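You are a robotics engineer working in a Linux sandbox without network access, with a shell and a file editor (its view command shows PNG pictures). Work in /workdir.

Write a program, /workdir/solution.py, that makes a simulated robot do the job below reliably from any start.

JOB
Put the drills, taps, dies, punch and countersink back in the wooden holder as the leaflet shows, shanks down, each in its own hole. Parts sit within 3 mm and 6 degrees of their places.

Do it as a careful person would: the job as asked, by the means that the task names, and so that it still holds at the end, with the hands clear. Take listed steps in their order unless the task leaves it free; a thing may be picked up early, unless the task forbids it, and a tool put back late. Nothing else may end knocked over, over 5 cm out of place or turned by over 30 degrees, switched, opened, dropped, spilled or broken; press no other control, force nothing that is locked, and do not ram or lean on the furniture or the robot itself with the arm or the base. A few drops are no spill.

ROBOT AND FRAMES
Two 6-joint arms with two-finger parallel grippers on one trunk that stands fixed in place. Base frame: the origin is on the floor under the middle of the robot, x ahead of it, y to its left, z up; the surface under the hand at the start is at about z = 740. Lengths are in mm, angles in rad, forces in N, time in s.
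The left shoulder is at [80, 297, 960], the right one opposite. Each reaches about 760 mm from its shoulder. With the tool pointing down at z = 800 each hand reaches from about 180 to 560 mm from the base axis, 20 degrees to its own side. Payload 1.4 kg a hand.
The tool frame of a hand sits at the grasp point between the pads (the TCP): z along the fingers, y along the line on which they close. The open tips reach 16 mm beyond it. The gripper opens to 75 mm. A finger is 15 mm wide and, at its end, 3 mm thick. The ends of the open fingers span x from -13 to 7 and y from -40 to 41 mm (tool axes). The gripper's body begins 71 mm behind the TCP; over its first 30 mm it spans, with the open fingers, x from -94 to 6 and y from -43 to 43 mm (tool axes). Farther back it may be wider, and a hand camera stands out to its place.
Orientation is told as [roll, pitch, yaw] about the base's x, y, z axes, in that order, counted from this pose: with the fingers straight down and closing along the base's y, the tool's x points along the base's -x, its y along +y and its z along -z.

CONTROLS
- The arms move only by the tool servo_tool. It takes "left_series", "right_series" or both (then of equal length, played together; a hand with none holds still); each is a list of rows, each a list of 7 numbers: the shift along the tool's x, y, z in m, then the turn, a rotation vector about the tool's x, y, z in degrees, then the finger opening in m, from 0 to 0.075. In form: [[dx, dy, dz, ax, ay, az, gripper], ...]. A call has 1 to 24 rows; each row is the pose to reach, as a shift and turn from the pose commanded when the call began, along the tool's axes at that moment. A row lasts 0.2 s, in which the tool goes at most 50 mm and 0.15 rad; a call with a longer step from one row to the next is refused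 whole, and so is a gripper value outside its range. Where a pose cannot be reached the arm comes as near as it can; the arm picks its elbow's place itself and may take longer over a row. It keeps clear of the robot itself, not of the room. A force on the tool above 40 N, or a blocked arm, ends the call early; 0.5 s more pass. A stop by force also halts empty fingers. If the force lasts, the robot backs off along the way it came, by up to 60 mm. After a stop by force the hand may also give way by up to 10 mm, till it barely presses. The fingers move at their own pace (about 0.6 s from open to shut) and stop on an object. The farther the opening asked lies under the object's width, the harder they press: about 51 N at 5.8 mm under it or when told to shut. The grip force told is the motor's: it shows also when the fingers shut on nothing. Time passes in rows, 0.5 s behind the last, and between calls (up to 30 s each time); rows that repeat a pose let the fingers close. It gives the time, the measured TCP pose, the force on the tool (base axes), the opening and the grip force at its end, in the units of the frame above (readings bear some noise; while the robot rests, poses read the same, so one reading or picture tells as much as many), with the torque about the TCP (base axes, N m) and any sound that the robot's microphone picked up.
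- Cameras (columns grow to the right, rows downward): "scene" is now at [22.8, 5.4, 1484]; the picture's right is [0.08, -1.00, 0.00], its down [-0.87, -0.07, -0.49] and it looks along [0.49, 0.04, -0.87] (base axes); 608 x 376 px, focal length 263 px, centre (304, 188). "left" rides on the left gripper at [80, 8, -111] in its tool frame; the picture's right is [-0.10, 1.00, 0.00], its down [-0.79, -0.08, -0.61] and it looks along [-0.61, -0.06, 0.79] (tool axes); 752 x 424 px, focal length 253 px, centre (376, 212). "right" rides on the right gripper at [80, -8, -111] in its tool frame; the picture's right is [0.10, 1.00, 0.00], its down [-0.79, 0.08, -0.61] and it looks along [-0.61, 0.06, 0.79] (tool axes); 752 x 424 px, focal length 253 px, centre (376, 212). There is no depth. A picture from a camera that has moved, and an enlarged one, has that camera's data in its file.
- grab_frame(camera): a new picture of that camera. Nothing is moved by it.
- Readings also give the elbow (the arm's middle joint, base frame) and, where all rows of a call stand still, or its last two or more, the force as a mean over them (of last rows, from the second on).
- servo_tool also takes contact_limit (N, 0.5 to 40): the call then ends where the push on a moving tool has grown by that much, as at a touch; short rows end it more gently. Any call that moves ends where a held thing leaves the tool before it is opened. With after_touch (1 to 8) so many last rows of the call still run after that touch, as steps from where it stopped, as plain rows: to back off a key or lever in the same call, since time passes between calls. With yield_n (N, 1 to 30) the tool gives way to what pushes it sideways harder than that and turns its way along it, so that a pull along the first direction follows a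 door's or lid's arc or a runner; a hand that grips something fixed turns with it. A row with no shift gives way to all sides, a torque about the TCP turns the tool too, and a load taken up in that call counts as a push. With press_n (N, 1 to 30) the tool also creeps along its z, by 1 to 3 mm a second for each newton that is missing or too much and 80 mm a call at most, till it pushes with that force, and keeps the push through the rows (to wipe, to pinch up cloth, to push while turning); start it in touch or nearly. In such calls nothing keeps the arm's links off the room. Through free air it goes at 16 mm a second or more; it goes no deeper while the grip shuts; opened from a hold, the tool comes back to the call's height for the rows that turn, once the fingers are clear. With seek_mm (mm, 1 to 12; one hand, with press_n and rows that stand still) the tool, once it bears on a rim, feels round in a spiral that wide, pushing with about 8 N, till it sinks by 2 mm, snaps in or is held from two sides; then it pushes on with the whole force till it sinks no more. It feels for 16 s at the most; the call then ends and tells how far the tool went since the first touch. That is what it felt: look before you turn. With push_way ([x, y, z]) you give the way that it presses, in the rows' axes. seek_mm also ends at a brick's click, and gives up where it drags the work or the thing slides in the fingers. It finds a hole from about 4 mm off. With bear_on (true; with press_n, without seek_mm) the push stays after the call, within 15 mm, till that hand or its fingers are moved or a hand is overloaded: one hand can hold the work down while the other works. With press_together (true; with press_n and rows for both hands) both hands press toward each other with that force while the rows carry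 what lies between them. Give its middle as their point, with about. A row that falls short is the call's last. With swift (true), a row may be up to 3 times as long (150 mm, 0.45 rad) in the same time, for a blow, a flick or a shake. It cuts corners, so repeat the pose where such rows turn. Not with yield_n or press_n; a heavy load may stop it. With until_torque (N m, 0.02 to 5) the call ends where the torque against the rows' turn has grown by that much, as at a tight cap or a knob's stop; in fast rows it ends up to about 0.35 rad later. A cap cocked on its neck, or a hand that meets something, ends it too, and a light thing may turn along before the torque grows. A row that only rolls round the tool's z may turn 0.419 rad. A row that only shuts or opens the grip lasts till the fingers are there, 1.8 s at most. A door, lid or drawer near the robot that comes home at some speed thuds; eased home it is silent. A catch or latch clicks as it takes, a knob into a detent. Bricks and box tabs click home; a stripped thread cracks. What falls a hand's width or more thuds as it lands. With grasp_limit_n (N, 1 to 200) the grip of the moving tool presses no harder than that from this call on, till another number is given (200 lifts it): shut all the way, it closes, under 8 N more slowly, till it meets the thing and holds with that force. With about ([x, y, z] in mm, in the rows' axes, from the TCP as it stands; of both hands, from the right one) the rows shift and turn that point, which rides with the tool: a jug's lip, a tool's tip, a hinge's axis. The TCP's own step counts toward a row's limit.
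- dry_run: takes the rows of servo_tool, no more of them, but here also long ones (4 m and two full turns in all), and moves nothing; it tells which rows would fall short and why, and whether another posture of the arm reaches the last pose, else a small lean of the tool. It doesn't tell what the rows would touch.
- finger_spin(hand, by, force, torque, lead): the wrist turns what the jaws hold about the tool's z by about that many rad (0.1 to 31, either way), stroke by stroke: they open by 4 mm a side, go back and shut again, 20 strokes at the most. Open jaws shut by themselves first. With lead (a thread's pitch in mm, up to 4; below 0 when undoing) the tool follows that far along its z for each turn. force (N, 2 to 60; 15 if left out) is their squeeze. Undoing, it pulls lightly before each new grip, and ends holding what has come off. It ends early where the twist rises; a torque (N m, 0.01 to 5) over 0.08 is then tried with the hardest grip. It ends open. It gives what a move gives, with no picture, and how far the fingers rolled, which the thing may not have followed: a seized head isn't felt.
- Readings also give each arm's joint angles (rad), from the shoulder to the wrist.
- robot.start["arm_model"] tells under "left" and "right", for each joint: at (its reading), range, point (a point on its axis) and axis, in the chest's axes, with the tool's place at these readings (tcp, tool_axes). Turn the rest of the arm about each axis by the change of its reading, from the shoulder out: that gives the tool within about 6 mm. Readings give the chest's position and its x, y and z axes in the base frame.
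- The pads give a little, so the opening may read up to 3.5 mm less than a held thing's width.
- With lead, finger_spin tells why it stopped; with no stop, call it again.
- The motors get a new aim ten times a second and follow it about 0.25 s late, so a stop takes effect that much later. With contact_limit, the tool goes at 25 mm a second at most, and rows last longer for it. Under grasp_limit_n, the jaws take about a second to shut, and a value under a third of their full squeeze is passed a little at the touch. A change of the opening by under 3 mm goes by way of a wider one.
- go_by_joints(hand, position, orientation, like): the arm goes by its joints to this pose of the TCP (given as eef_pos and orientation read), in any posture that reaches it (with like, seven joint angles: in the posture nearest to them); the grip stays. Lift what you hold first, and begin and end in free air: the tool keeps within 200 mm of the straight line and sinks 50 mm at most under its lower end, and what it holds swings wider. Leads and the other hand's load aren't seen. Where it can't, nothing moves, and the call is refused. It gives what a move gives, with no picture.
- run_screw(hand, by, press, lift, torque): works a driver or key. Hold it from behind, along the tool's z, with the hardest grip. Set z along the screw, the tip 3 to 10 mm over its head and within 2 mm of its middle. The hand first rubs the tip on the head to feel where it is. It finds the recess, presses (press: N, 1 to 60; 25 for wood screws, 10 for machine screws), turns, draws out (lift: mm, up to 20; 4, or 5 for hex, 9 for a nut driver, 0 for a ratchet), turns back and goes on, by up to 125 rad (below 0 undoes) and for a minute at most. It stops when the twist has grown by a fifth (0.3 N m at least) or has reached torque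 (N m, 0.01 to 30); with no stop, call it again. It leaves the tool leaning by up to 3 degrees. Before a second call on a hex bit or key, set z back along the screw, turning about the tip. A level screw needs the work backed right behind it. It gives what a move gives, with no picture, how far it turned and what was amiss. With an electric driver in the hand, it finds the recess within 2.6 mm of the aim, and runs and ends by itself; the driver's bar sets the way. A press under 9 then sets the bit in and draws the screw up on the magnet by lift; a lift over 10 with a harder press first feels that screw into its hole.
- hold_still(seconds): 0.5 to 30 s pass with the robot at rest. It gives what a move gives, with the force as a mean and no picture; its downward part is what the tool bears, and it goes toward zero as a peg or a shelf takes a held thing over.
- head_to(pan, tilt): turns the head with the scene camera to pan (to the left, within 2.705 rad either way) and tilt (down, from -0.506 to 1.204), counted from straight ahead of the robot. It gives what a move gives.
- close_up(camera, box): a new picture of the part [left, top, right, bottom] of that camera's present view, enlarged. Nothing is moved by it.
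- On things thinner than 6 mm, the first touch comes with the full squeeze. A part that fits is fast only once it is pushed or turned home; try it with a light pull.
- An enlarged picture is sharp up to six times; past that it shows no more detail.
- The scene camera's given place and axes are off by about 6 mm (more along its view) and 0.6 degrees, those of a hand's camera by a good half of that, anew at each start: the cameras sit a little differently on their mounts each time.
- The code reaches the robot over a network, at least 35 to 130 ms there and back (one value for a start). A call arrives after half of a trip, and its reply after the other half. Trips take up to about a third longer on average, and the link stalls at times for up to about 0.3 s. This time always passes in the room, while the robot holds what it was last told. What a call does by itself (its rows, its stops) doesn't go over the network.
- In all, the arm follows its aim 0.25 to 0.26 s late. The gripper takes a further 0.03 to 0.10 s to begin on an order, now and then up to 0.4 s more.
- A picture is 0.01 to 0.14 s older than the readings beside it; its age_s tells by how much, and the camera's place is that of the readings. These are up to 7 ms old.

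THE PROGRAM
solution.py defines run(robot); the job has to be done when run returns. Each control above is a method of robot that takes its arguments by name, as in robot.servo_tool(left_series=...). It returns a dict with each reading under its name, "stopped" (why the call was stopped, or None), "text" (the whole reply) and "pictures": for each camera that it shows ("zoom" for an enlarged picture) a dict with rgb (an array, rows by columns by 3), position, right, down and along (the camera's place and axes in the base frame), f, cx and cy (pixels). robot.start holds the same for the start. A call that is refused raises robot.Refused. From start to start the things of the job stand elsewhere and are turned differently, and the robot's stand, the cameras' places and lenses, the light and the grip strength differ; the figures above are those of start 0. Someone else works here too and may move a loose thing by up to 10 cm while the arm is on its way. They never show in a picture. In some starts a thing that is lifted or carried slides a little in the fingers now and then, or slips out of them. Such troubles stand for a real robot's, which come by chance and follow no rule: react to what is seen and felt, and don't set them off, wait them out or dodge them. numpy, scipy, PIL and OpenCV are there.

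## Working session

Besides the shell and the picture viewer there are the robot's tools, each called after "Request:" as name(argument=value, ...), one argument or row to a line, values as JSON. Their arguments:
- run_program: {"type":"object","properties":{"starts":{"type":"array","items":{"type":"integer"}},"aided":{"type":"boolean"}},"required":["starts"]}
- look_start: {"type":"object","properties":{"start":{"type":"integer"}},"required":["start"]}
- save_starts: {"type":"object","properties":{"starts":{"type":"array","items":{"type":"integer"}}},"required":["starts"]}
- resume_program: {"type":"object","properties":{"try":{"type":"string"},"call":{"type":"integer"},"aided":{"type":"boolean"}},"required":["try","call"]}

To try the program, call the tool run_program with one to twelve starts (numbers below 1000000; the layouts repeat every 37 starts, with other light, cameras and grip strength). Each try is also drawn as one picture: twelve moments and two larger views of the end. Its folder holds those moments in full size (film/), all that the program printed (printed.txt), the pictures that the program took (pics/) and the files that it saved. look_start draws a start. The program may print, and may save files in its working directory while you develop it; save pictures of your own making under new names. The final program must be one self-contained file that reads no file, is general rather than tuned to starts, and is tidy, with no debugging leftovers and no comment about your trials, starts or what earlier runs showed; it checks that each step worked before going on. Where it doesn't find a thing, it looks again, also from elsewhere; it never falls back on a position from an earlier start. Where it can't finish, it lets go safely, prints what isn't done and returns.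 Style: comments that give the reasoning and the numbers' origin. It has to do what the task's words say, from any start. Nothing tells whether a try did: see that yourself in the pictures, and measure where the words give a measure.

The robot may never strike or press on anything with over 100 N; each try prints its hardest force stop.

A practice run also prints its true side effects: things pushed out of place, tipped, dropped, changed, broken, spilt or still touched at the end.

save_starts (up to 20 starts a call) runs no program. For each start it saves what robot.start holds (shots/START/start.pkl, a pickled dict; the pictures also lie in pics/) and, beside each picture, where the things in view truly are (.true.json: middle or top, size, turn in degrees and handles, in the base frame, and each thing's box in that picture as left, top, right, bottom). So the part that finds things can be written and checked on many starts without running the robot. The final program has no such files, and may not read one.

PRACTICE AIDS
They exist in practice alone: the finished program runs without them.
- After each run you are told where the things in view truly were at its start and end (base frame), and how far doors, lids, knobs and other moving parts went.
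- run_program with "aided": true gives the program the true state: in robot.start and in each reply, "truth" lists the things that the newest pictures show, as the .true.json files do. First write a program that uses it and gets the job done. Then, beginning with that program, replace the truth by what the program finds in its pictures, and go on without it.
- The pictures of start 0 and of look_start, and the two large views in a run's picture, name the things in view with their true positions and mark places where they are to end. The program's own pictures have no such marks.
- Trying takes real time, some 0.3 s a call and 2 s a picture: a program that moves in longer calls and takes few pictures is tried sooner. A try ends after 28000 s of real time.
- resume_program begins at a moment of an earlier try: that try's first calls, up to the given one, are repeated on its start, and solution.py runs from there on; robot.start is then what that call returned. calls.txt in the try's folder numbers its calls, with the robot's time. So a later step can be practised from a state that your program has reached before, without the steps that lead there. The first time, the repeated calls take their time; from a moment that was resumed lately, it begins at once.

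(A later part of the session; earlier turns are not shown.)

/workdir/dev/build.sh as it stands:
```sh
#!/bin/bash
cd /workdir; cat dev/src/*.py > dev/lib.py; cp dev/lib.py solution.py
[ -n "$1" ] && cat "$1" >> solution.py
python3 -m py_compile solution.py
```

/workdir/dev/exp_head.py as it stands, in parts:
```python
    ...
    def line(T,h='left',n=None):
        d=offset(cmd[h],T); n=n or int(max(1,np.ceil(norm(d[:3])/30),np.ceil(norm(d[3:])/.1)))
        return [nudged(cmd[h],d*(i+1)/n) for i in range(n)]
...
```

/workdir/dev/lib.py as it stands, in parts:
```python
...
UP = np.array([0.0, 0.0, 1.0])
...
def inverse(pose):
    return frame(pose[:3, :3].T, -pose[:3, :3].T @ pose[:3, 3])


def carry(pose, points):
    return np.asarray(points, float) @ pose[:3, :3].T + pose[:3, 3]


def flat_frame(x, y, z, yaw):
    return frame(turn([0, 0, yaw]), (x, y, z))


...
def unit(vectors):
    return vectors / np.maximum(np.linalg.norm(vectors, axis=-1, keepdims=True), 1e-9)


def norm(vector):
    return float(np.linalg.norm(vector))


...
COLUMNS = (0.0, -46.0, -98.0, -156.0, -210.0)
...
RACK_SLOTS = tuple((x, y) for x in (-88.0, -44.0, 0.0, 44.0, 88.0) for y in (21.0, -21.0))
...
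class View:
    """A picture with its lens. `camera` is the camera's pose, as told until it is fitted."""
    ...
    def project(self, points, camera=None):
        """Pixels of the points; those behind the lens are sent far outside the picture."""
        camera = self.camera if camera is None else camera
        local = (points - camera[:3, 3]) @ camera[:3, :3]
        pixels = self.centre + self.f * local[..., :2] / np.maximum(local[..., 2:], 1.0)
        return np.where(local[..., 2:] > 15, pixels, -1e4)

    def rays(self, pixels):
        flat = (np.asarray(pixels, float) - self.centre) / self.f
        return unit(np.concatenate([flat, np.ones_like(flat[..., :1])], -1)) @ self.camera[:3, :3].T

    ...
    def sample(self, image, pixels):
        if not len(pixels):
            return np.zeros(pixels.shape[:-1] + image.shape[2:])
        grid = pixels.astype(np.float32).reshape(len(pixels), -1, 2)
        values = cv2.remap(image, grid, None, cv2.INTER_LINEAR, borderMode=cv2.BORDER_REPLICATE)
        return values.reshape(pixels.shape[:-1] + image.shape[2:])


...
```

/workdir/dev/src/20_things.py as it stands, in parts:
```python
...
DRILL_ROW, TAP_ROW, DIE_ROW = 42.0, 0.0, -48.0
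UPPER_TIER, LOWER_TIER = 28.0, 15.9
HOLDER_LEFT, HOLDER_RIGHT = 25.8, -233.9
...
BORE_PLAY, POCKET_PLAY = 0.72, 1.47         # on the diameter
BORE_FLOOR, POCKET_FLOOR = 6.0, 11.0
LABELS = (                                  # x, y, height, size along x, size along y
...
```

```bash
cd /workdir && ls runs/012_start22 runs/012_start22/pics && cat dev/mont.py && cat shots/22/pics/000_scene.true.json | head -c 2500
```

```text
runs/012_start22:
calls.txt
film
film.png
log.pkl
pics
printed.txt
solution.py

runs/012_start22/pics:
000_left.json
000_left.png
000_right.json
000_right.png
000_scene.json
000_scene.png
003_left.json
003_left.png
004_right.json
004_right.png
007_left.json
007_left.png
008_zoom.json
008_zoom.png
010_left.json
010_left.png
011_zoom.json
011_zoom.png
013_left.json
013_left.png
014_zoom.json
014_zoom.png
017_left.json
017_left.png
026_left.json
026_left.png
028_left.json
028_left.png
030_left.json
030_left.png
032_left.json
032_left.png
036_left.json
036_left.png
039_left.json
039_left.png
042_left.json
042_left.png
046_left.json
046_left.png
049_left.json
049_left.png
053_left.json
053_left.png
import sys
from PIL import Image
def mont(files,out,cols=2,scale=1.0):
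    ims=[Image.open(f).convert('RGB') for f in files]
    ims=[i.resize((int(i.width*scale),int(i.height*scale)),Image.LANCZOS) for i in ims]
    w=max(i.width for i in ims);h=max(i.height for i in ims)
    W=Image.new('RGB',(w*cols,h*((len(ims)+cols-1)//cols)))
    for i,im in enumerate(ims): W.paste(im,(w*(i%cols),h*(i//cols)))
    W.save(out)
if __name__=='__main__':
    mont(sys.argv[3:],'/workdir/dev/m.png',int(sys.argv[1]),float(sys.argv[2]))
{"time_s": 0.0, "things": [{"name": "smallest twist drill", "centre": [582.0, 295.0, 782.0], "size": [7.0, 7.0, 74.0], "yaw": -76.0, "tilt": 0, "foot_top_z": [745.0, 819.0], "box": [264, 131, 268, 147]}, {"name": "smallest thread tap", "centre": [486.0, 315.0, 773.0], "size": [8.0, 8.0, 56.0], "yaw": -36.0, "tilt": 0, "foot_top_z": [745.0, 801.0], "box": [228, 156, 233, 168]}, {"name": "small twist drill", "centre": [496.0, 274.0, 784.0], "size": [8.0, 8.0, 79.0], "yaw": 4.0, "tilt": 0, "foot_top_z": [745.0, 824.0], "box": [243, 158, 249, 176]}, {"name": "small thread tap", "centre": [571.0, 336.0, 780.0], "size": [10.0, 10.0, 70.0], "yaw": 44.0, "tilt": 0, "foot_top_z": [745.0, 815.0], "box": [248, 124, 253, 140]}, {"name": "large twist drill", "centre": [614.0, 347.0, 789.0], "size": [10.0, 10.0, 89.0], "yaw": 84.0, "tilt": 0, "foot_top_z": [745.0, 834.0], "box": [257, 106, 263, 127]}, {"name": "large thread tap", "centre": [624.0, 306.0, 782.0], "size": [12.0, 12.0, 75.0], "yaw": 124.0, "tilt": 0, "foot_top_z": [745.0, 820.0], "box": [273, 116, 278, 134]}, {"name": "largest twist drill", "centre": [443.0, 304.0, 798.0], "size": [14.0, 14.0, 107.0], "yaw": 164.0, "tilt": 0, "foot_top_z": [745.0, 852.0], "box": [212, 158, 224, 184]}, {"name": "largest thread tap", "centre": [539.0, 285.0, 785.0], "size": [16.0, 16.0, 80.0], "yaw":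 -156.0, "tilt": 0, "foot_top_z": [745.0, 825.0], "box": [252, 142, 260, 162]}, {"name": "red dot punch", "centre": [529.0, 326.0, 789.0], "size": [10.0, 10.0, 89.0], "yaw": -116.0, "tilt": 0, "foot_top_z": [745.0, 834.0], "box": [237, 134, 244, 154]}, {"name": "gold countersink", "centre": [415.0, 149.0, 767.0], "size": [20.0, 20.0, 54.0], "yaw": -94.0, "tilt": 0, "foot_top_z": [740.0, 794.0], "box": [256, 223, 266, 238]}, {"name": "smallest thread die", "centre": [406.0, 22.0, 744.0], "size": [25.0, 25.0, 9.0], "yaw": 67.0, "tilt": 0, "foot_top_z": [740.0, 749.0], "box": [297, 270, 309, 283]}, {"name": "small thread die", "centre": [429.0, -170.0, 745.0], "size": [30.0, 30.0, 11.0], "yaw": -30.0, "tilt": 0, "foot_top_z": [740.0, 751.0], "box": [377, 322, 393, 339]}, {"name": "large thread die", "centre": [510.0, -131.0, 747.0], "size": [38.0, 38.0, 14.0], "yaw": -170.0, "tilt": 0, "foot_top_z": [740.0, 754.0], "box": [384, 277, 404, 298]}, {"name": "largest thread die", "centre": [409.0, -59.0, 749.0], "size": [45.0, 45.0, 18.0], "yaw": 95.0, "tilt": 0, "foot_top_z": [740.0, 758.0], "box": [323, 288, 346, 312]}, {"name": "pin l
```

View /workdir/start0/pics/000_scene.png

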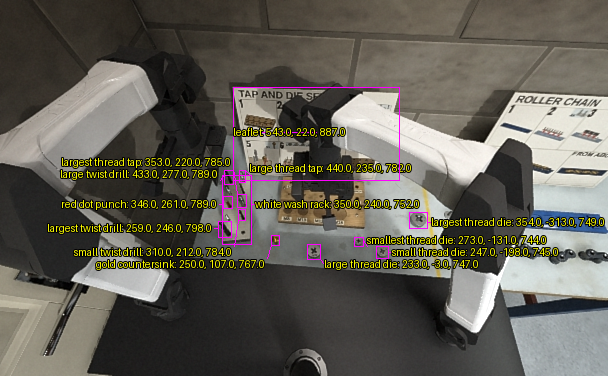

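View /workdir/runs/012_start22/pics/011_zoom.png

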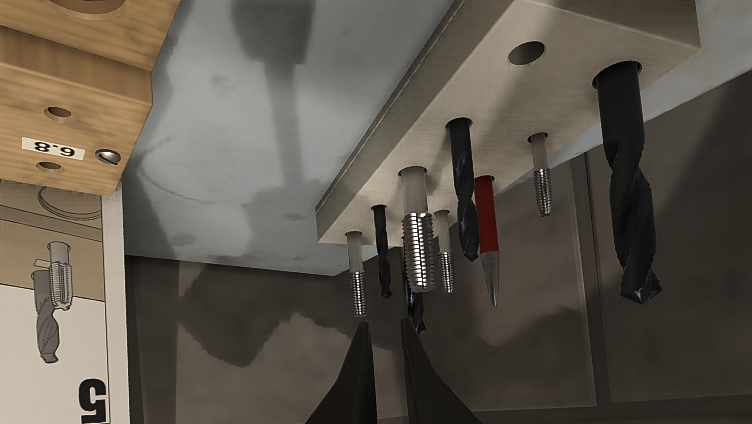

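View /workdir/runs/012_start22/pics/014_zoom.png

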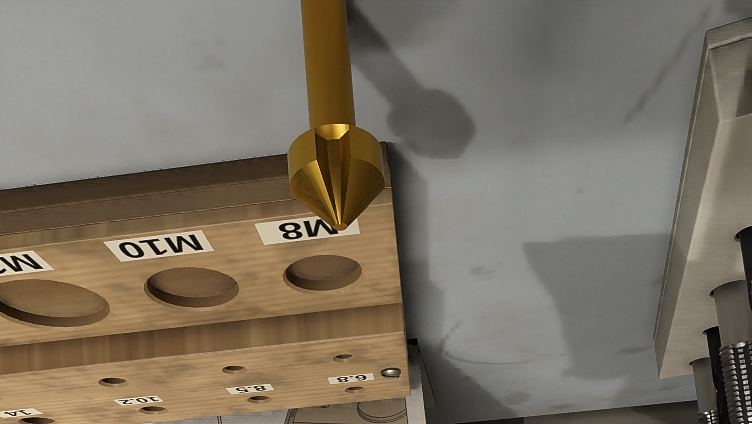

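```bash
cd /workdir && cat > dev/meas1.py <<'EOF'
import sys,pickle,json
sys.path.insert(0,'/workdir/dev')
from lib import *
log=pickle.load(open('runs/012_start22/log.pkl','rb'))
def mkview(d):
    v=View.__new__(View); v.__dict__.update(d); v.rgb=v.rgb.astype('f4'); return v
T=json.load(open('shots/22/pics/000_scene.true.json'))['things']
T={t['name']:t for t in T}
print([(k,t['centre'],t['yaw'],t['size']) for k,t in T.items() if 'rack' in k])
def rect(v,foot,h0,h1,half=20,res=8):
    # image on the vertical plane through the axis, facing the camera
    eye=v.camera[:3,3]; w=unit(np.cross(UP,foot-eye))
    hs=np.arange(h1,h0,-1/res); ss=np.arange(-half,half,1/res)
    P=foot+hs[:,None,None]*UP+ss[None,:,None]*w
    im=v.sample(v.rgb,v.project(P)).copy()
    im=np.clip((im/255)**0.6*255,0,255).astype('u1')
    for h in range(int(h0)//10*10,int(h1),10):
        r=int((h1-h)*res); cv2.line(im,(0,r),(25,r),(0,255,0),1); cv2.putText(im,str(h),(0,r-2),0,0.4,(0,255,0))
    for s in range(-half,half,5):
        c=int((s+half)*res); cv2.line(im,(c,0),(c,12),(0,255,0),1)
    e=unit(foot+50*UP-eye); print('elev',np.degrees(np.arcsin(-e[2])).round(1))
    return im
ims=[]
for k,i in (('largest twist drill',5),('largest thread tap',5),('smallest thread tap',5),('large thread tap',5),('small thread tap',5),('red dot punch',5),('gold countersink',7)):
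    t=T[k]; foot=np.r_[t['centre'][:2],t['foot_top_z'][0]]
    ims.append(rect(mkview(log[i][0]),foot,-5,115,half=16,res=7))
cv2.imwrite('dev/m.png',np.hstack(ims)[...,::-1])
EOF
python3 dev/meas1.py
```

```text
[]
elev 21.5
elev 17.8
elev 18.8
elev 13.7
elev 14.7
elev 16.5
elev 28.2
```

View /workdir/dev/m.png

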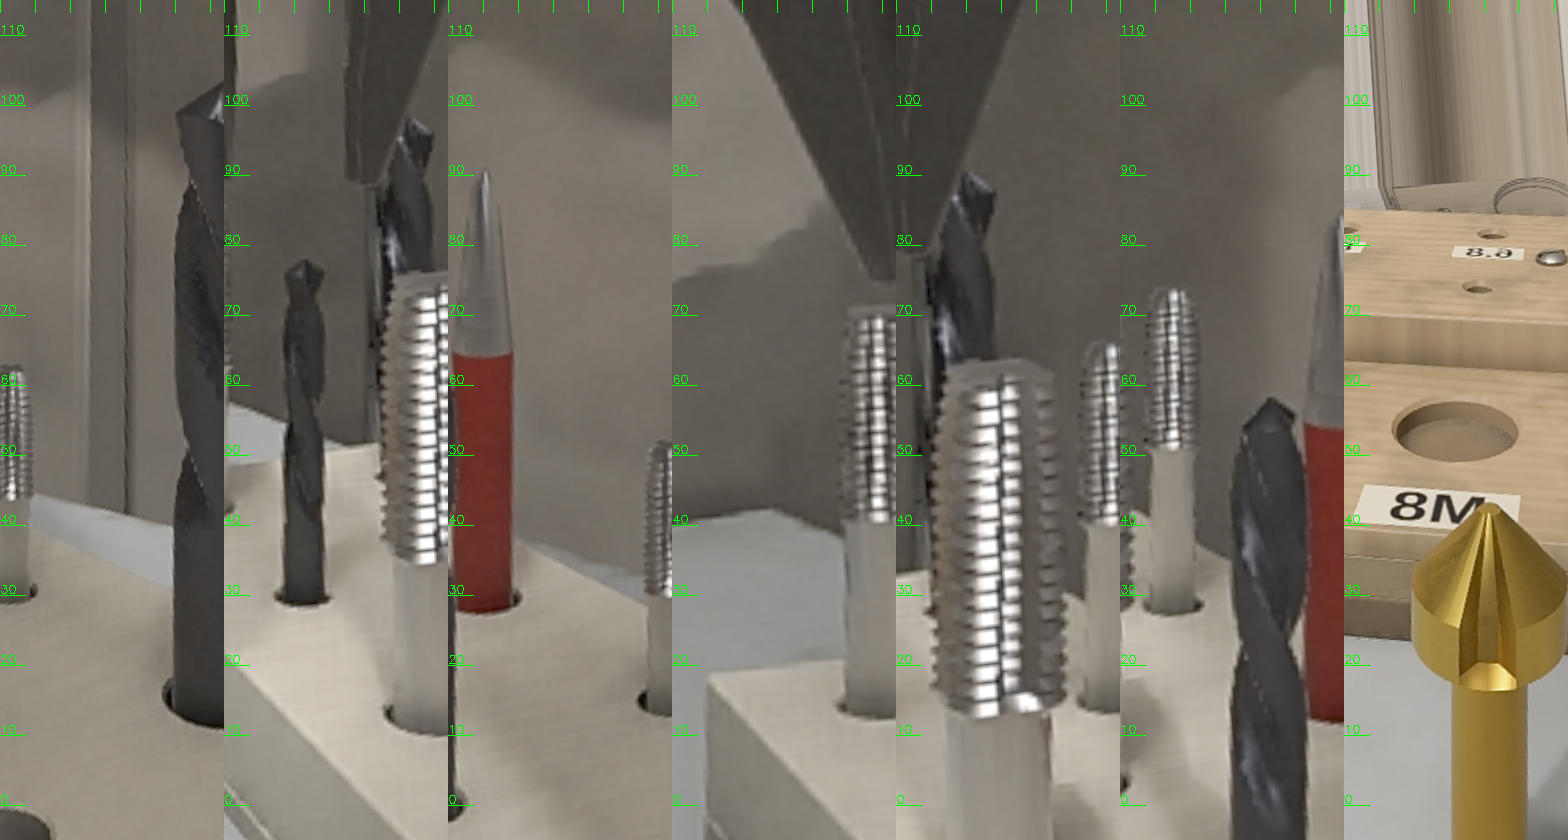

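```bash
cd /workdir && cat > dev/meas2.py <<'EOF'
import sys,pickle,json
sys.path.insert(0,'/workdir/dev')
from lib import *
log=pickle.load(open('runs/012_start22/log.pkl','rb'))
def mkview(d):
    v=View.__new__(View); v.__dict__.update(d); v.rgb=v.rgb.astype('f4'); return v
T=json.load(open('shots/22/pics/000_scene.true.json'))['things']
T={t['name']:t for t in T}
a=np.array(T['largest twist drill']['centre'][:2]);b=np.array(T['large twist drill']['centre'][:2])
yaw=np.arctan2(*(b-a)[::-1]); c=(a+b)/2-21*np.array([-np.sin(yaw),np.cos(yaw)])
K=flat_frame(*c,740,yaw); print(c,np.degrees(yaw))
ims=[]
res=5
for i in (3,5):
    v=mkview(log[i][0])
    xs=np.arange(-140,140,1/res); ys=np.arange(70,-70,-1/res)
    P=carry(K,np.dstack([*np.meshgrid(xs,ys),np.full((len(ys),len(xs)),25.)]))
    im=v.sample(v.rgb,v.project(P)).astype('u1').copy()
    for x,y in RACK_SLOTS: cv2.drawMarker(im,(int((x+140)*res),int((70-y)*res)),(0,255,0))
    cv2.rectangle(im,(32*res,30*res),(248*res,110*res),(0,255,0),1)
    ims.append(im)
cv2.imwrite('dev/m.png',np.vstack(ims)[...,::-1])
EOF
python3 dev/meas2.py
```

```text
[533.62126665 305.13403261] 14.11505466927139
```

View /workdir/dev/m.png

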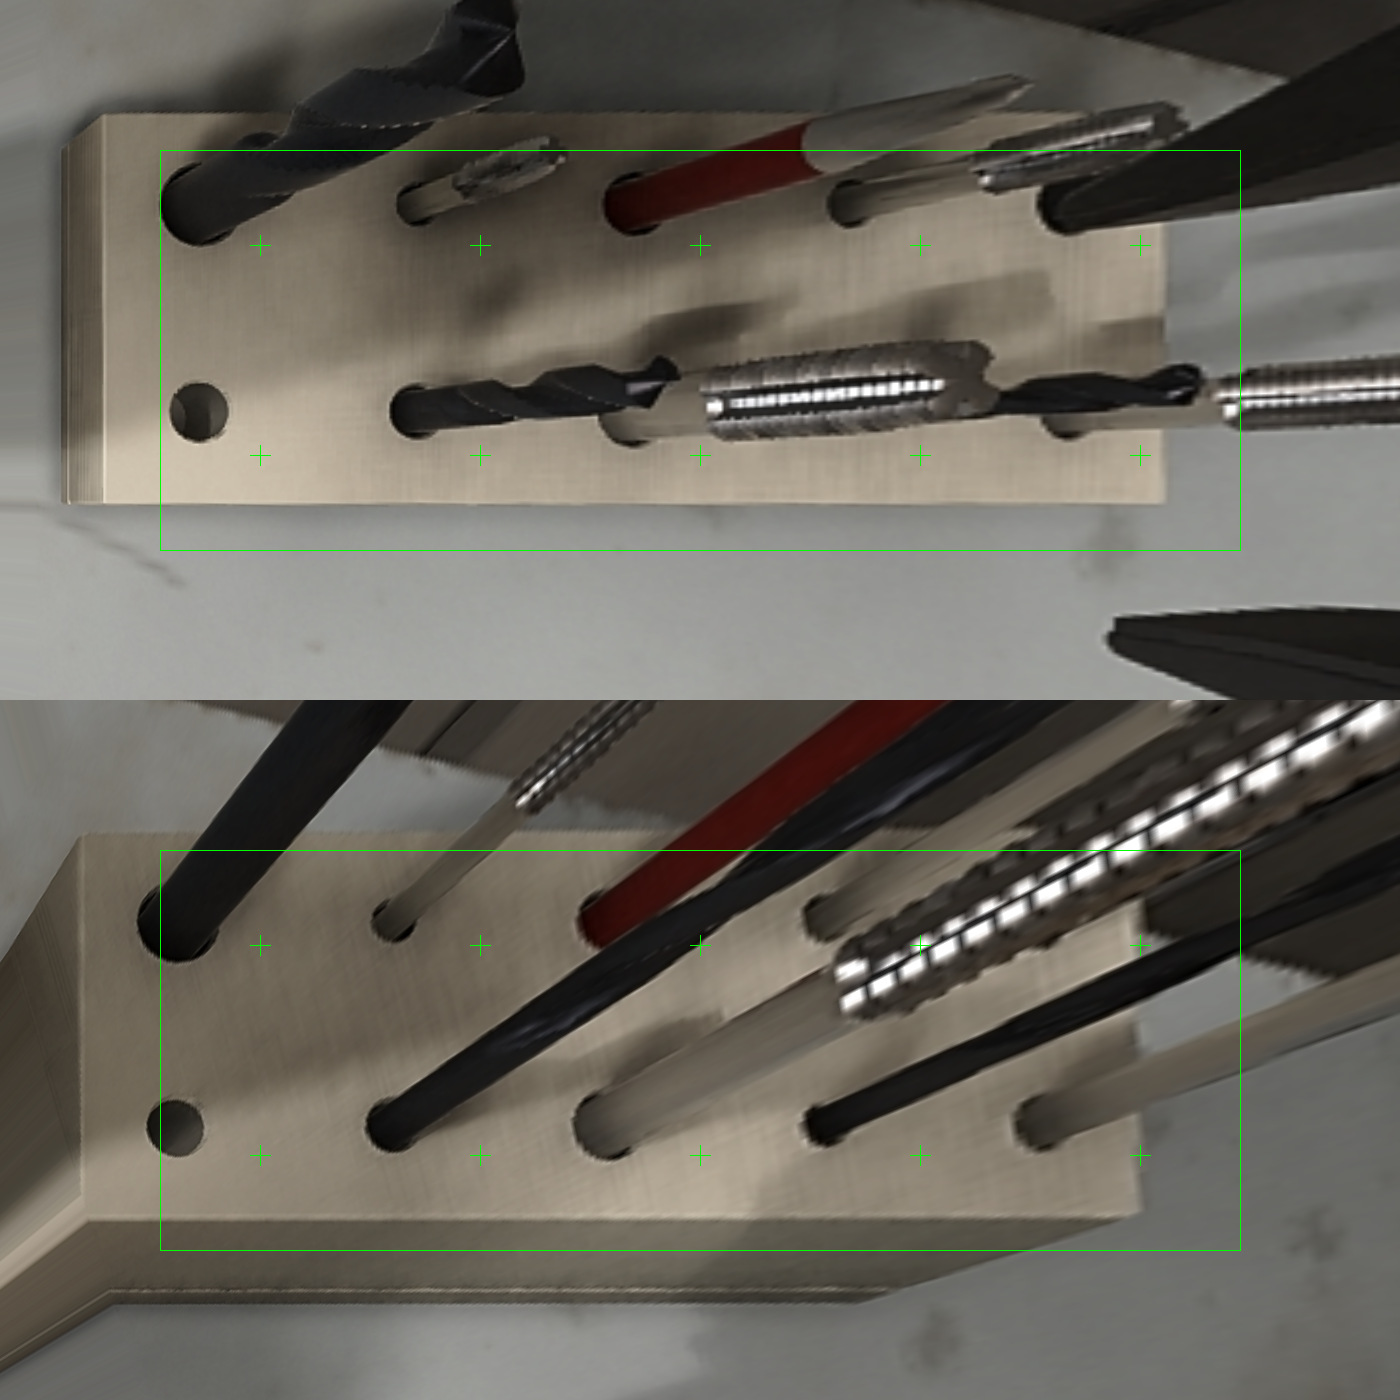

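```bash
cd /workdir && cat > dev/meas3.py <<'EOF'
import sys,pickle,json
sys.path.insert(0,'/workdir/dev')
from lib import *
np.set_printoptions(linewidth=200,suppress=True,precision=2)
log=pickle.load(open('runs/012_start22/log.pkl','rb'))
def mkview(d):
    v=View.__new__(View); v.__dict__.update(d); v.rgb=v.rgb.astype('f4'); return v
def plane(v,px,z):
    r=v.rays(px); o=v.camera[:3,3]; return o+r*((z-o[2])/r[...,2])[...,None]
def tri(obs):
    A=np.zeros((3,3));b=np.zeros(3)
    for v,px in obs:
        r=v.rays(px);M=np.eye(3)-np.outer(r,r);A+=M;b+=M@v.camera[:3,3]
    return np.linalg.solve(A,b)
def height(v,top,bot,z):
    # vertical edge with its top at height z
    p=plane(v,top,z); r=v.rays(bot);o=v.camera[:3,3]; t=((p-o)[:2]@r[:2])/(r[:2]@r[:2]); return p,(o+t*r)
v5=mkview(log[5][0]);v7=mkview(log[7][0]);v3=mkview(log[3][0])
print('rack corner',height(v5,(316.5,208.5),(318.5,242),762)) 
big=lambda v,b,s=6:cv2.resize(v.rgb[b[1]:b[3],b[0]:b[2]],None,fx=s,fy=s,interpolation=cv2.INTER_CUBIC).clip(0,255).astype('u1')
g=lambda im:((im/255.)**.6*255).astype('u1')
im=np.hstack([g(big(v7,(300,130,420,290),5)),g(big(v5,(290,140,410,300),5))])
cv2.imwrite('dev/m.png',im[...,::-1])
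EOF
python3 dev/meas3.py
```

```text
rack corner (array([584.05, 269.54, 762.  ]), array([584.24, 269.22, 781.57]))
```

View /workdir/dev/m.png

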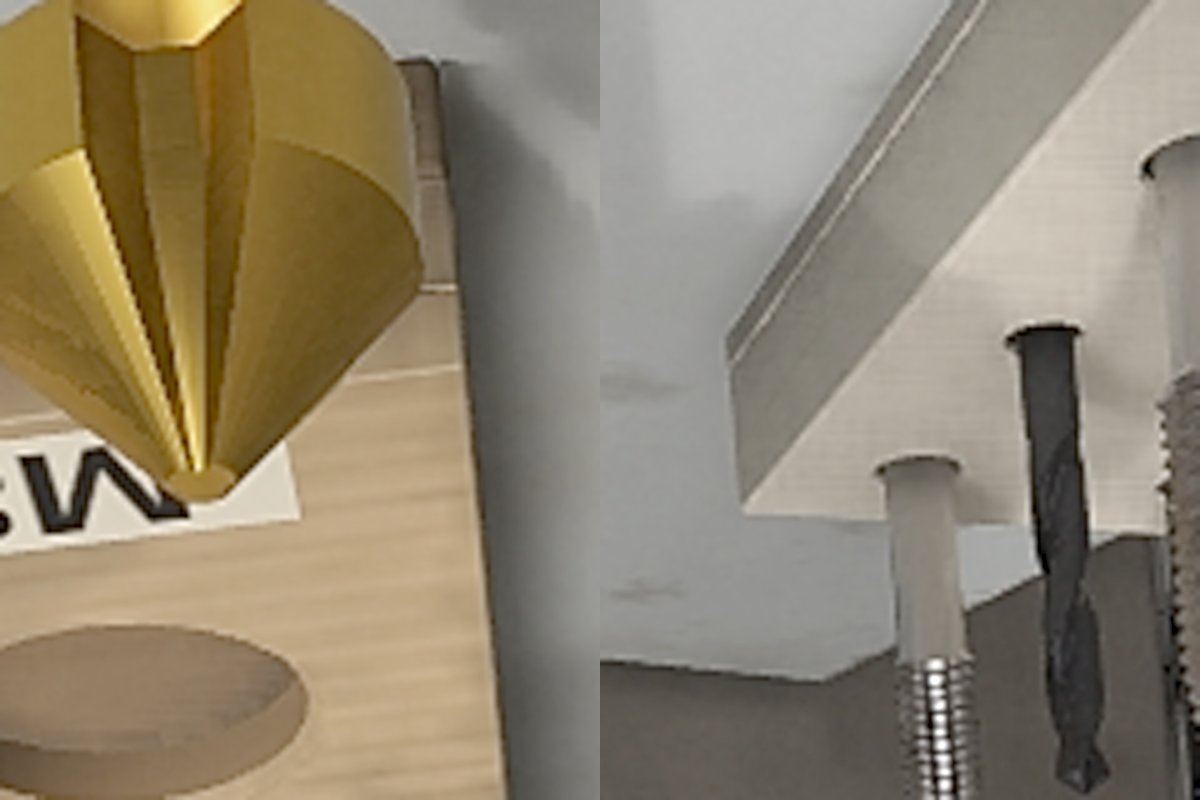

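```bash
cd /workdir && cat >> dev/meas3.py <<'EOF'
print('rack',height(v5,(318.6,242.2),(315,207.6),762))
print('holder',height(v7,(392,202.6),(387,142),755.9),height(v7,(392,202.6),(390.6,187),755.9))
print('pocket rim far/floor far',height(v7,(324,130+798/5-.4),(324,130+752/5-.4),755.9))
print(v7.camera)
EOF
python3 dev/meas3.py
```

```text
rack corner (array([584.05, 269.54, 762.  ]), array([584.24, 269.22, 781.57]))
rack (array([634.1 , 299.85, 762.  ]), array([634.41, 299.34, 737.62]))
holder (array([451.36, 166.  , 755.9 ]), array([451.37, 166.07, 737.04])) (array([451.36, 166.  , 755.9 ]), array([451.36, 165.99, 751.08]))
pocket rim far/floor far (array([499.75, 138.77, 755.9 ]), array([499.78, 139.01, 752.42]))
[[  0.08   0.12   0.99 265.49]
 [  0.99  -0.09  -0.07 167.01]
 [  0.08   0.99  -0.12 870.83]
 [  0.     0.     0.     1.  ]]
```

```bash
cd /workdir && sed -i 's/UPPER_TIER, LOWER_TIER = 28.0, 15.9/UPPER_TIER, LOWER_TIER = 31.0, 19.0/; s/BORE_FLOOR, POCKET_FLOOR = 6.0, 11.0/BORE_FLOOR, POCKET_FLOOR = 7.0, 14.0/' dev/src/20_things.py && python3 dev/mont.py 1 1.5 runs/012_start22/pics/003_left.png runs/012_start22/pics/004_right.png; cat dev/find0.py | head -60
```

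```text
import json,pickle,numpy as np,cv2
from scipy.spatial.transform import Rotation as Ro
def rectify(p,z,x0,x1,y0,y1,s):
    xs=np.arange(x1,x0,-s);ys=np.arange(y1,y0,-s)
    X,Y=np.meshgrid(xs,ys,indexing='ij'); P=np.stack([X,Y,np.full_like(X,z)],-1)-p['position']
    d=P@p['along']; u=p['cx']+p['f']*(P@p['right'])/d-.5; v=p['cy']+p['f']*(P@p['down'])/d-.5
    return cv2.remap(p['rgb'],u.astype('f4'),v.astype('f4'),cv2.INTER_LINEAR)
out={};tiles=[]
for s in range(37):
    st=pickle.load(open(f'shots/{s}/start.pkl','rb'))
    im=rectify(st['pictures']['scene'],762.,150.,850.,-400.,600.,2.)
    hsv=cv2.cvtColor(im,cv2.COLOR_RGB2HSV).astype(float)
    wood=((hsv[...,0]>8)&(hsv[...,0]<26)&(hsv[...,1]>85)&(hsv[...,2]>50)).astype('f4')
    table=((hsv[...,1]<60)&(hsv[...,2]>70)).astype('f4')
    best=(-1e9,)
    for yaw in ([45] if s==2 else [0]):
        k=np.arange(90,-91,-1)*2.;X,Y=np.meshgrid(k,k,indexing='ij');c,n=np.cos(np.radians(yaw)),np.sin(np.radians(yaw))
        a=c*X+n*Y-12;b=-n*X+c*Y-104
        T=((a>-86)&(a<61.5)&(b<25)&(b>-233)).astype('f4')
        sc=cv2.filter2D(wood-.15*table,-1,T,borderType=cv2.BORDER_CONSTANT)
        i,j=np.unravel_index(sc.argmax(),sc.shape)
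        o=np.array([850-2*i,600-2*j])+np.array([[c,-n],[n,c]])@[12,104]
        if sc.max()>best[0]: best=(sc.max()/T.sum(),o,yaw)
    out[s]=[*map(float,best[1]),best[2]]
    print(s,round(float(best[0]),2),best[1].round(),end=' | ')
json.dump(out,open('dev/holders.json','w'))
```

View /workdir/dev/m.png

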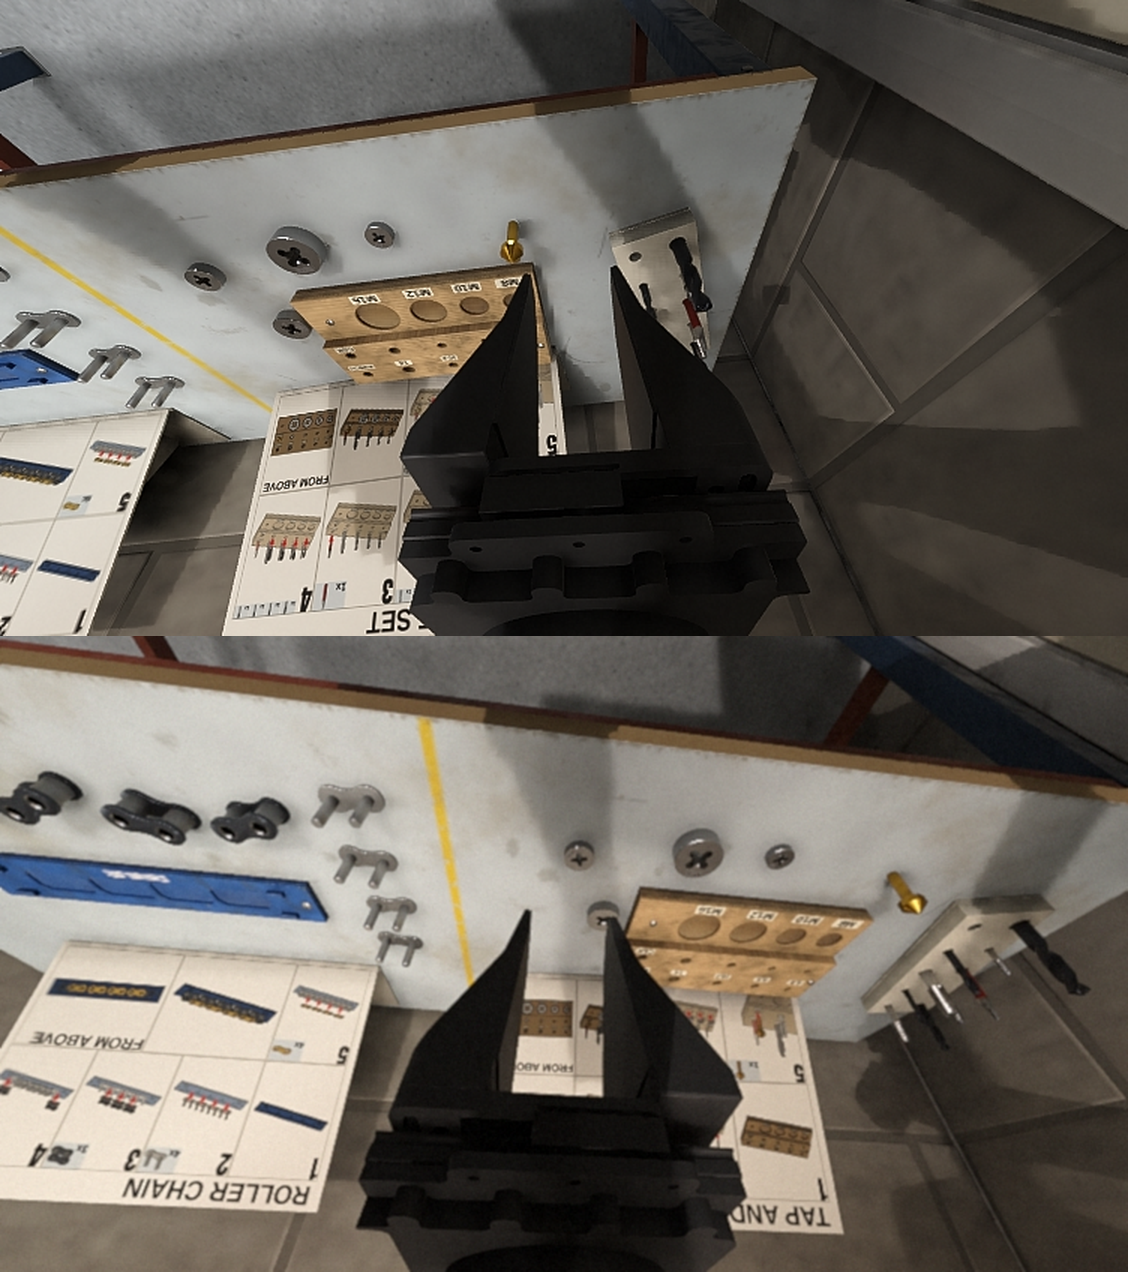

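```bash
cd /workdir && cat > dev/reach1.py <<'EOF'
import sys,pickle,json
sys.path.insert(0,'/workdir/dev')
from lib import *
Hs=json.load(open('dev/holders.json'))
for s in range(37):
    x,y,yaw=Hs[str(s)]; H=flat_frame(x,y,740,np.radians(yaw))
    T={}
    for c in ('scene','left','right'):
        for t in json.load(open(f'shots/{s}/pics/000_{c}.true.json'))['things']: T[t['name']]=t
    dl=lambda p:round(norm(np.array(p[:2])-[60,300]));dr=lambda p:round(norm(np.array(p[:2])-[60,-300]))
    hs=[carry(H,[42,-156,0]),carry(H,[42,-210,0]),carry(H,[0,-210,0])]
    rk=[t['centre'] for k,t in T.items() if ('drill' in k or 'tap' in k or 'punch' in k)]
    cs=T.get('gold countersink')
    d=[T.get(n+' thread die') for n in ('smallest','small','large','largest')]
    pk=[carry(H,[-48,c,0]) for c in COLUMNS[:4]]
    print(s,'L holes',[dl(h) for h in hs],'R',[dr(h) for h in hs],'rack',min(map(dl,rk)),max(map(dl,rk)),'csk',cs and (carry(inverse(H),cs['centre'])[:2].round().astype(int).tolist(),dl(cs['centre']),dr(cs['centre'])),'dies R',[t and dr(t['centre']) for t in d],'L',[t and dl(t['centre']) for t in d],'pk R',dr(pk[0]),dr(pk[3]))
EOF
dev/build.sh; python3 dev/reach1.py | tr -d ','
```

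```text
0 L holes [532 571 544] R [440 415 377] rack 206 386 csk ([-146 25] 271 449) dies R [272 213 344 294] L [481 532 349 680] pk R 478 366
1 L holes [619 653 622] R [538 518 478] rack 289 470 csk ([-137 220] 311 674) dies R [427 493 458 336] L [455 706 739 567] pk R 550 457
2 L holes [447 483 454] R [777 770 728] rack 188 358 csk ([64 -83] 422 815) dies R [852 621 603 724] L [708 502 426 569] pk R 736 689
3 L holes [520 542 505] R [638 605 572] rack 361 510 csk ([-191 -154] 313 487) dies R [518 497 552 423] L [665 506 360 443] pk R 694 573
4 L holes [498 535 506] R [465 436 400] rack 229 374 csk ([-189 71] 176 522) dies R [349 395 395 344] L [392 571 313 518] pk R 516 396
5 L holes [504 534 501] R [550 518 484] rack 262 421 csk ([77 8] 477 687) dies R [352 429 437 449] L [385 558 701 319] pk R 602 482
6 L holes [532 562 528] R [561 531 495] rack 293 474 csk ([-187 -80] 301 462) dies R [342 558 345 313] L [425 772 645 493] pk R 605 490
7 L holes [556 593 563] R [490 466 428] rack 300 481 csk ([-71 211] 313 685) dies R [339 441 535 233] L [641 642 251 625] pk R 521 414
8 L holes [630 659 625] R [613 590 551] rack 364 542 csk ([-213 54] 309 571) dies R [434 415 496 483] L [431 570 481 658] pk R 631 534
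9 L holes [541 575 545] R [512 485 448] rack 300 456 csk ([-180 -15] 280 465) dies R [491 286 453 416] L [355 483 635 389] pk R 549 438
10 L holes [654 687 656] R [570 552 512] rack 335 498 csk ([82 -118] 666 621) dies R [495 354 479 340] L [451 591 680 714] pk R 573 487
11 L holes [541 574 543] R [518 491 454] rack 285 462 csk ([-28 167] 366 705) dies R [246 350 411 347] L [617 423 377 567] pk R 557 445
12 L holes [695 725 692] R [625 608 568] rack 373 544 csk ([-143 -45] 479 521) dies R [602 451 555 461] L [762 708 835 559] pk R 623 542
13 L holes [521 559 531] R [454 428 390] rack 237 417 csk ([-134 156] 210 595) dies R [375 313 189 213] L [622 410 515 654] pk R 497 382
14 L holes [579 610 577] R [564 539 501] rack 273 453 csk ([-108 203] 339 727) dies R [427 374 286 403] L [729 573 554 665] pk R 593 488
15 L holes [559 590 557] R [557 530 493] rack 256 431 csk ([86 -71] 558 641) dies R [498 320 447 470] L [739 633 579 420] pk R 592 483
16 L holes [467 500 468] R [509 475 442] rack 209 383 csk ([72 -80] 456 583) dies R [453 343 374 317] L [539 343 508 587] pk R 571 445
17 L holes [493 529 500] R [473 442 407] rack 211 388 csk ([-66 76] 283 582) dies R [402 315 412 296] L [546 417 351 592] pk R 526 404
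18 L holes [602 635 604] R [538 517 478] rack 301 448 csk ([128 179] 569 808) dies R [393 275 377 297] L [399 675 600 553] pk R 557 460
19 L holes [534 568 537] R [506 479 442] rack 276 452 csk ([-127 11] 299 511) dies R [452 420 410 288] L [376 687 600 666] pk R 546 433
20 L holes [581 613 581] R [549 525 487] rack 306 471 csk ([-178 -23] 325 479) dies R [315 443 372 481] L [671 381 619 618] pk R 576 473
21 L holes [683 714 681] R [615 597 557] rack 385 564 csk ([-171 35] 403 550) dies R [509 526 585 473] L [742 502 825 564] pk R 615 532
22 L holes [608 638 604] R [590 566 528] rack 383 564 csk ([-121 11] 386 572) dies R [473 391 481 424] L [444 598 623 501] pk R 612 513
23 L holes [624 653 619] R [608 585 547] rack 378 550 csk ([-185 117] 314 638) dies R [367 413 465 566] L [545 471 644 751] pk R 628 530
24 L holes [623 653 619] R [599 576 538] rack 373 552 csk ([-198 5] 334 526) dies R [301 389 548 472] L [665 609 825 610] pk R 618 521
25 L holes [695 726 692] R [628 611 571] rack 370 545 csk ([-24 242] 521 812) dies R [505 509 428 613] L [692 755 484 888] pk R 626 545
26 L holes [630 659 625] R [606 584 545] rack 319 499 csk ([-212 7] 328 524) dies R [500 477 472 365] L [735 453 664 697] pk R 624 528
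27 L holes [595 629 597] R [540 518 479] rack 281 462 csk ([138 54] 593 736) dies R [365 408 307 447] L [558 476 609 675] pk R 562 462
28 L holes [561 598 569] R [483 460 421] rack 264 443 csk ([4 56] 416 588) dies R [263 384 312 338] L [677 666 582 491] pk R 512 407
29 L holes [618 651 620] R [550 530 490] rack 343 500 csk ([-63 227] 393 732) dies R [410 407 453 310] L [611 498 436 607] pk R 564 470
30 L holes [532 567 536] R [507 480 443] rack 288 466 csk ([-170 176] 212 646) dies R [316 466 457 332] L [595 313 673 476] pk R 548 435
31 L holes [619 653 621] R [549 529 490] rack 322 502 csk ([-103 189] 354 676) dies R [461 335 358 468] L [691 733 672 418] pk R 563 469
32 L holes [685 715 682] R [620 602 562] rack 367 546 csk ([-124 -266] 631 427) dies R [633 417 564 493] L [830 534 840 479] pk R 621 538
33 L holes [629 659 625] R [604 581 543] rack 331 511 csk ([-159 18] 370 561) dies R [485 423 464 342] L [758 551 499 619] pk R 621 525
34 L holes [630 659 625] R [606 584 545] rack 314 490 csk ([-165 189] 334 705) dies R [499 560 417 452] L [435 423 735 517] pk R 624 528
35 L holes [607 642 611] R [529 508 469] rack 287 466 csk ([71 51] 534 667) dies R [453 359 446 366] L [428 425 363 587] pk R 544 449
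36 L holes [570 601 569] R [553 527 489] rack 321 492 csk ([-62 61] 383 623) dies R [328 448 435 340] L [500 647 390 633] pk R 584 478
```

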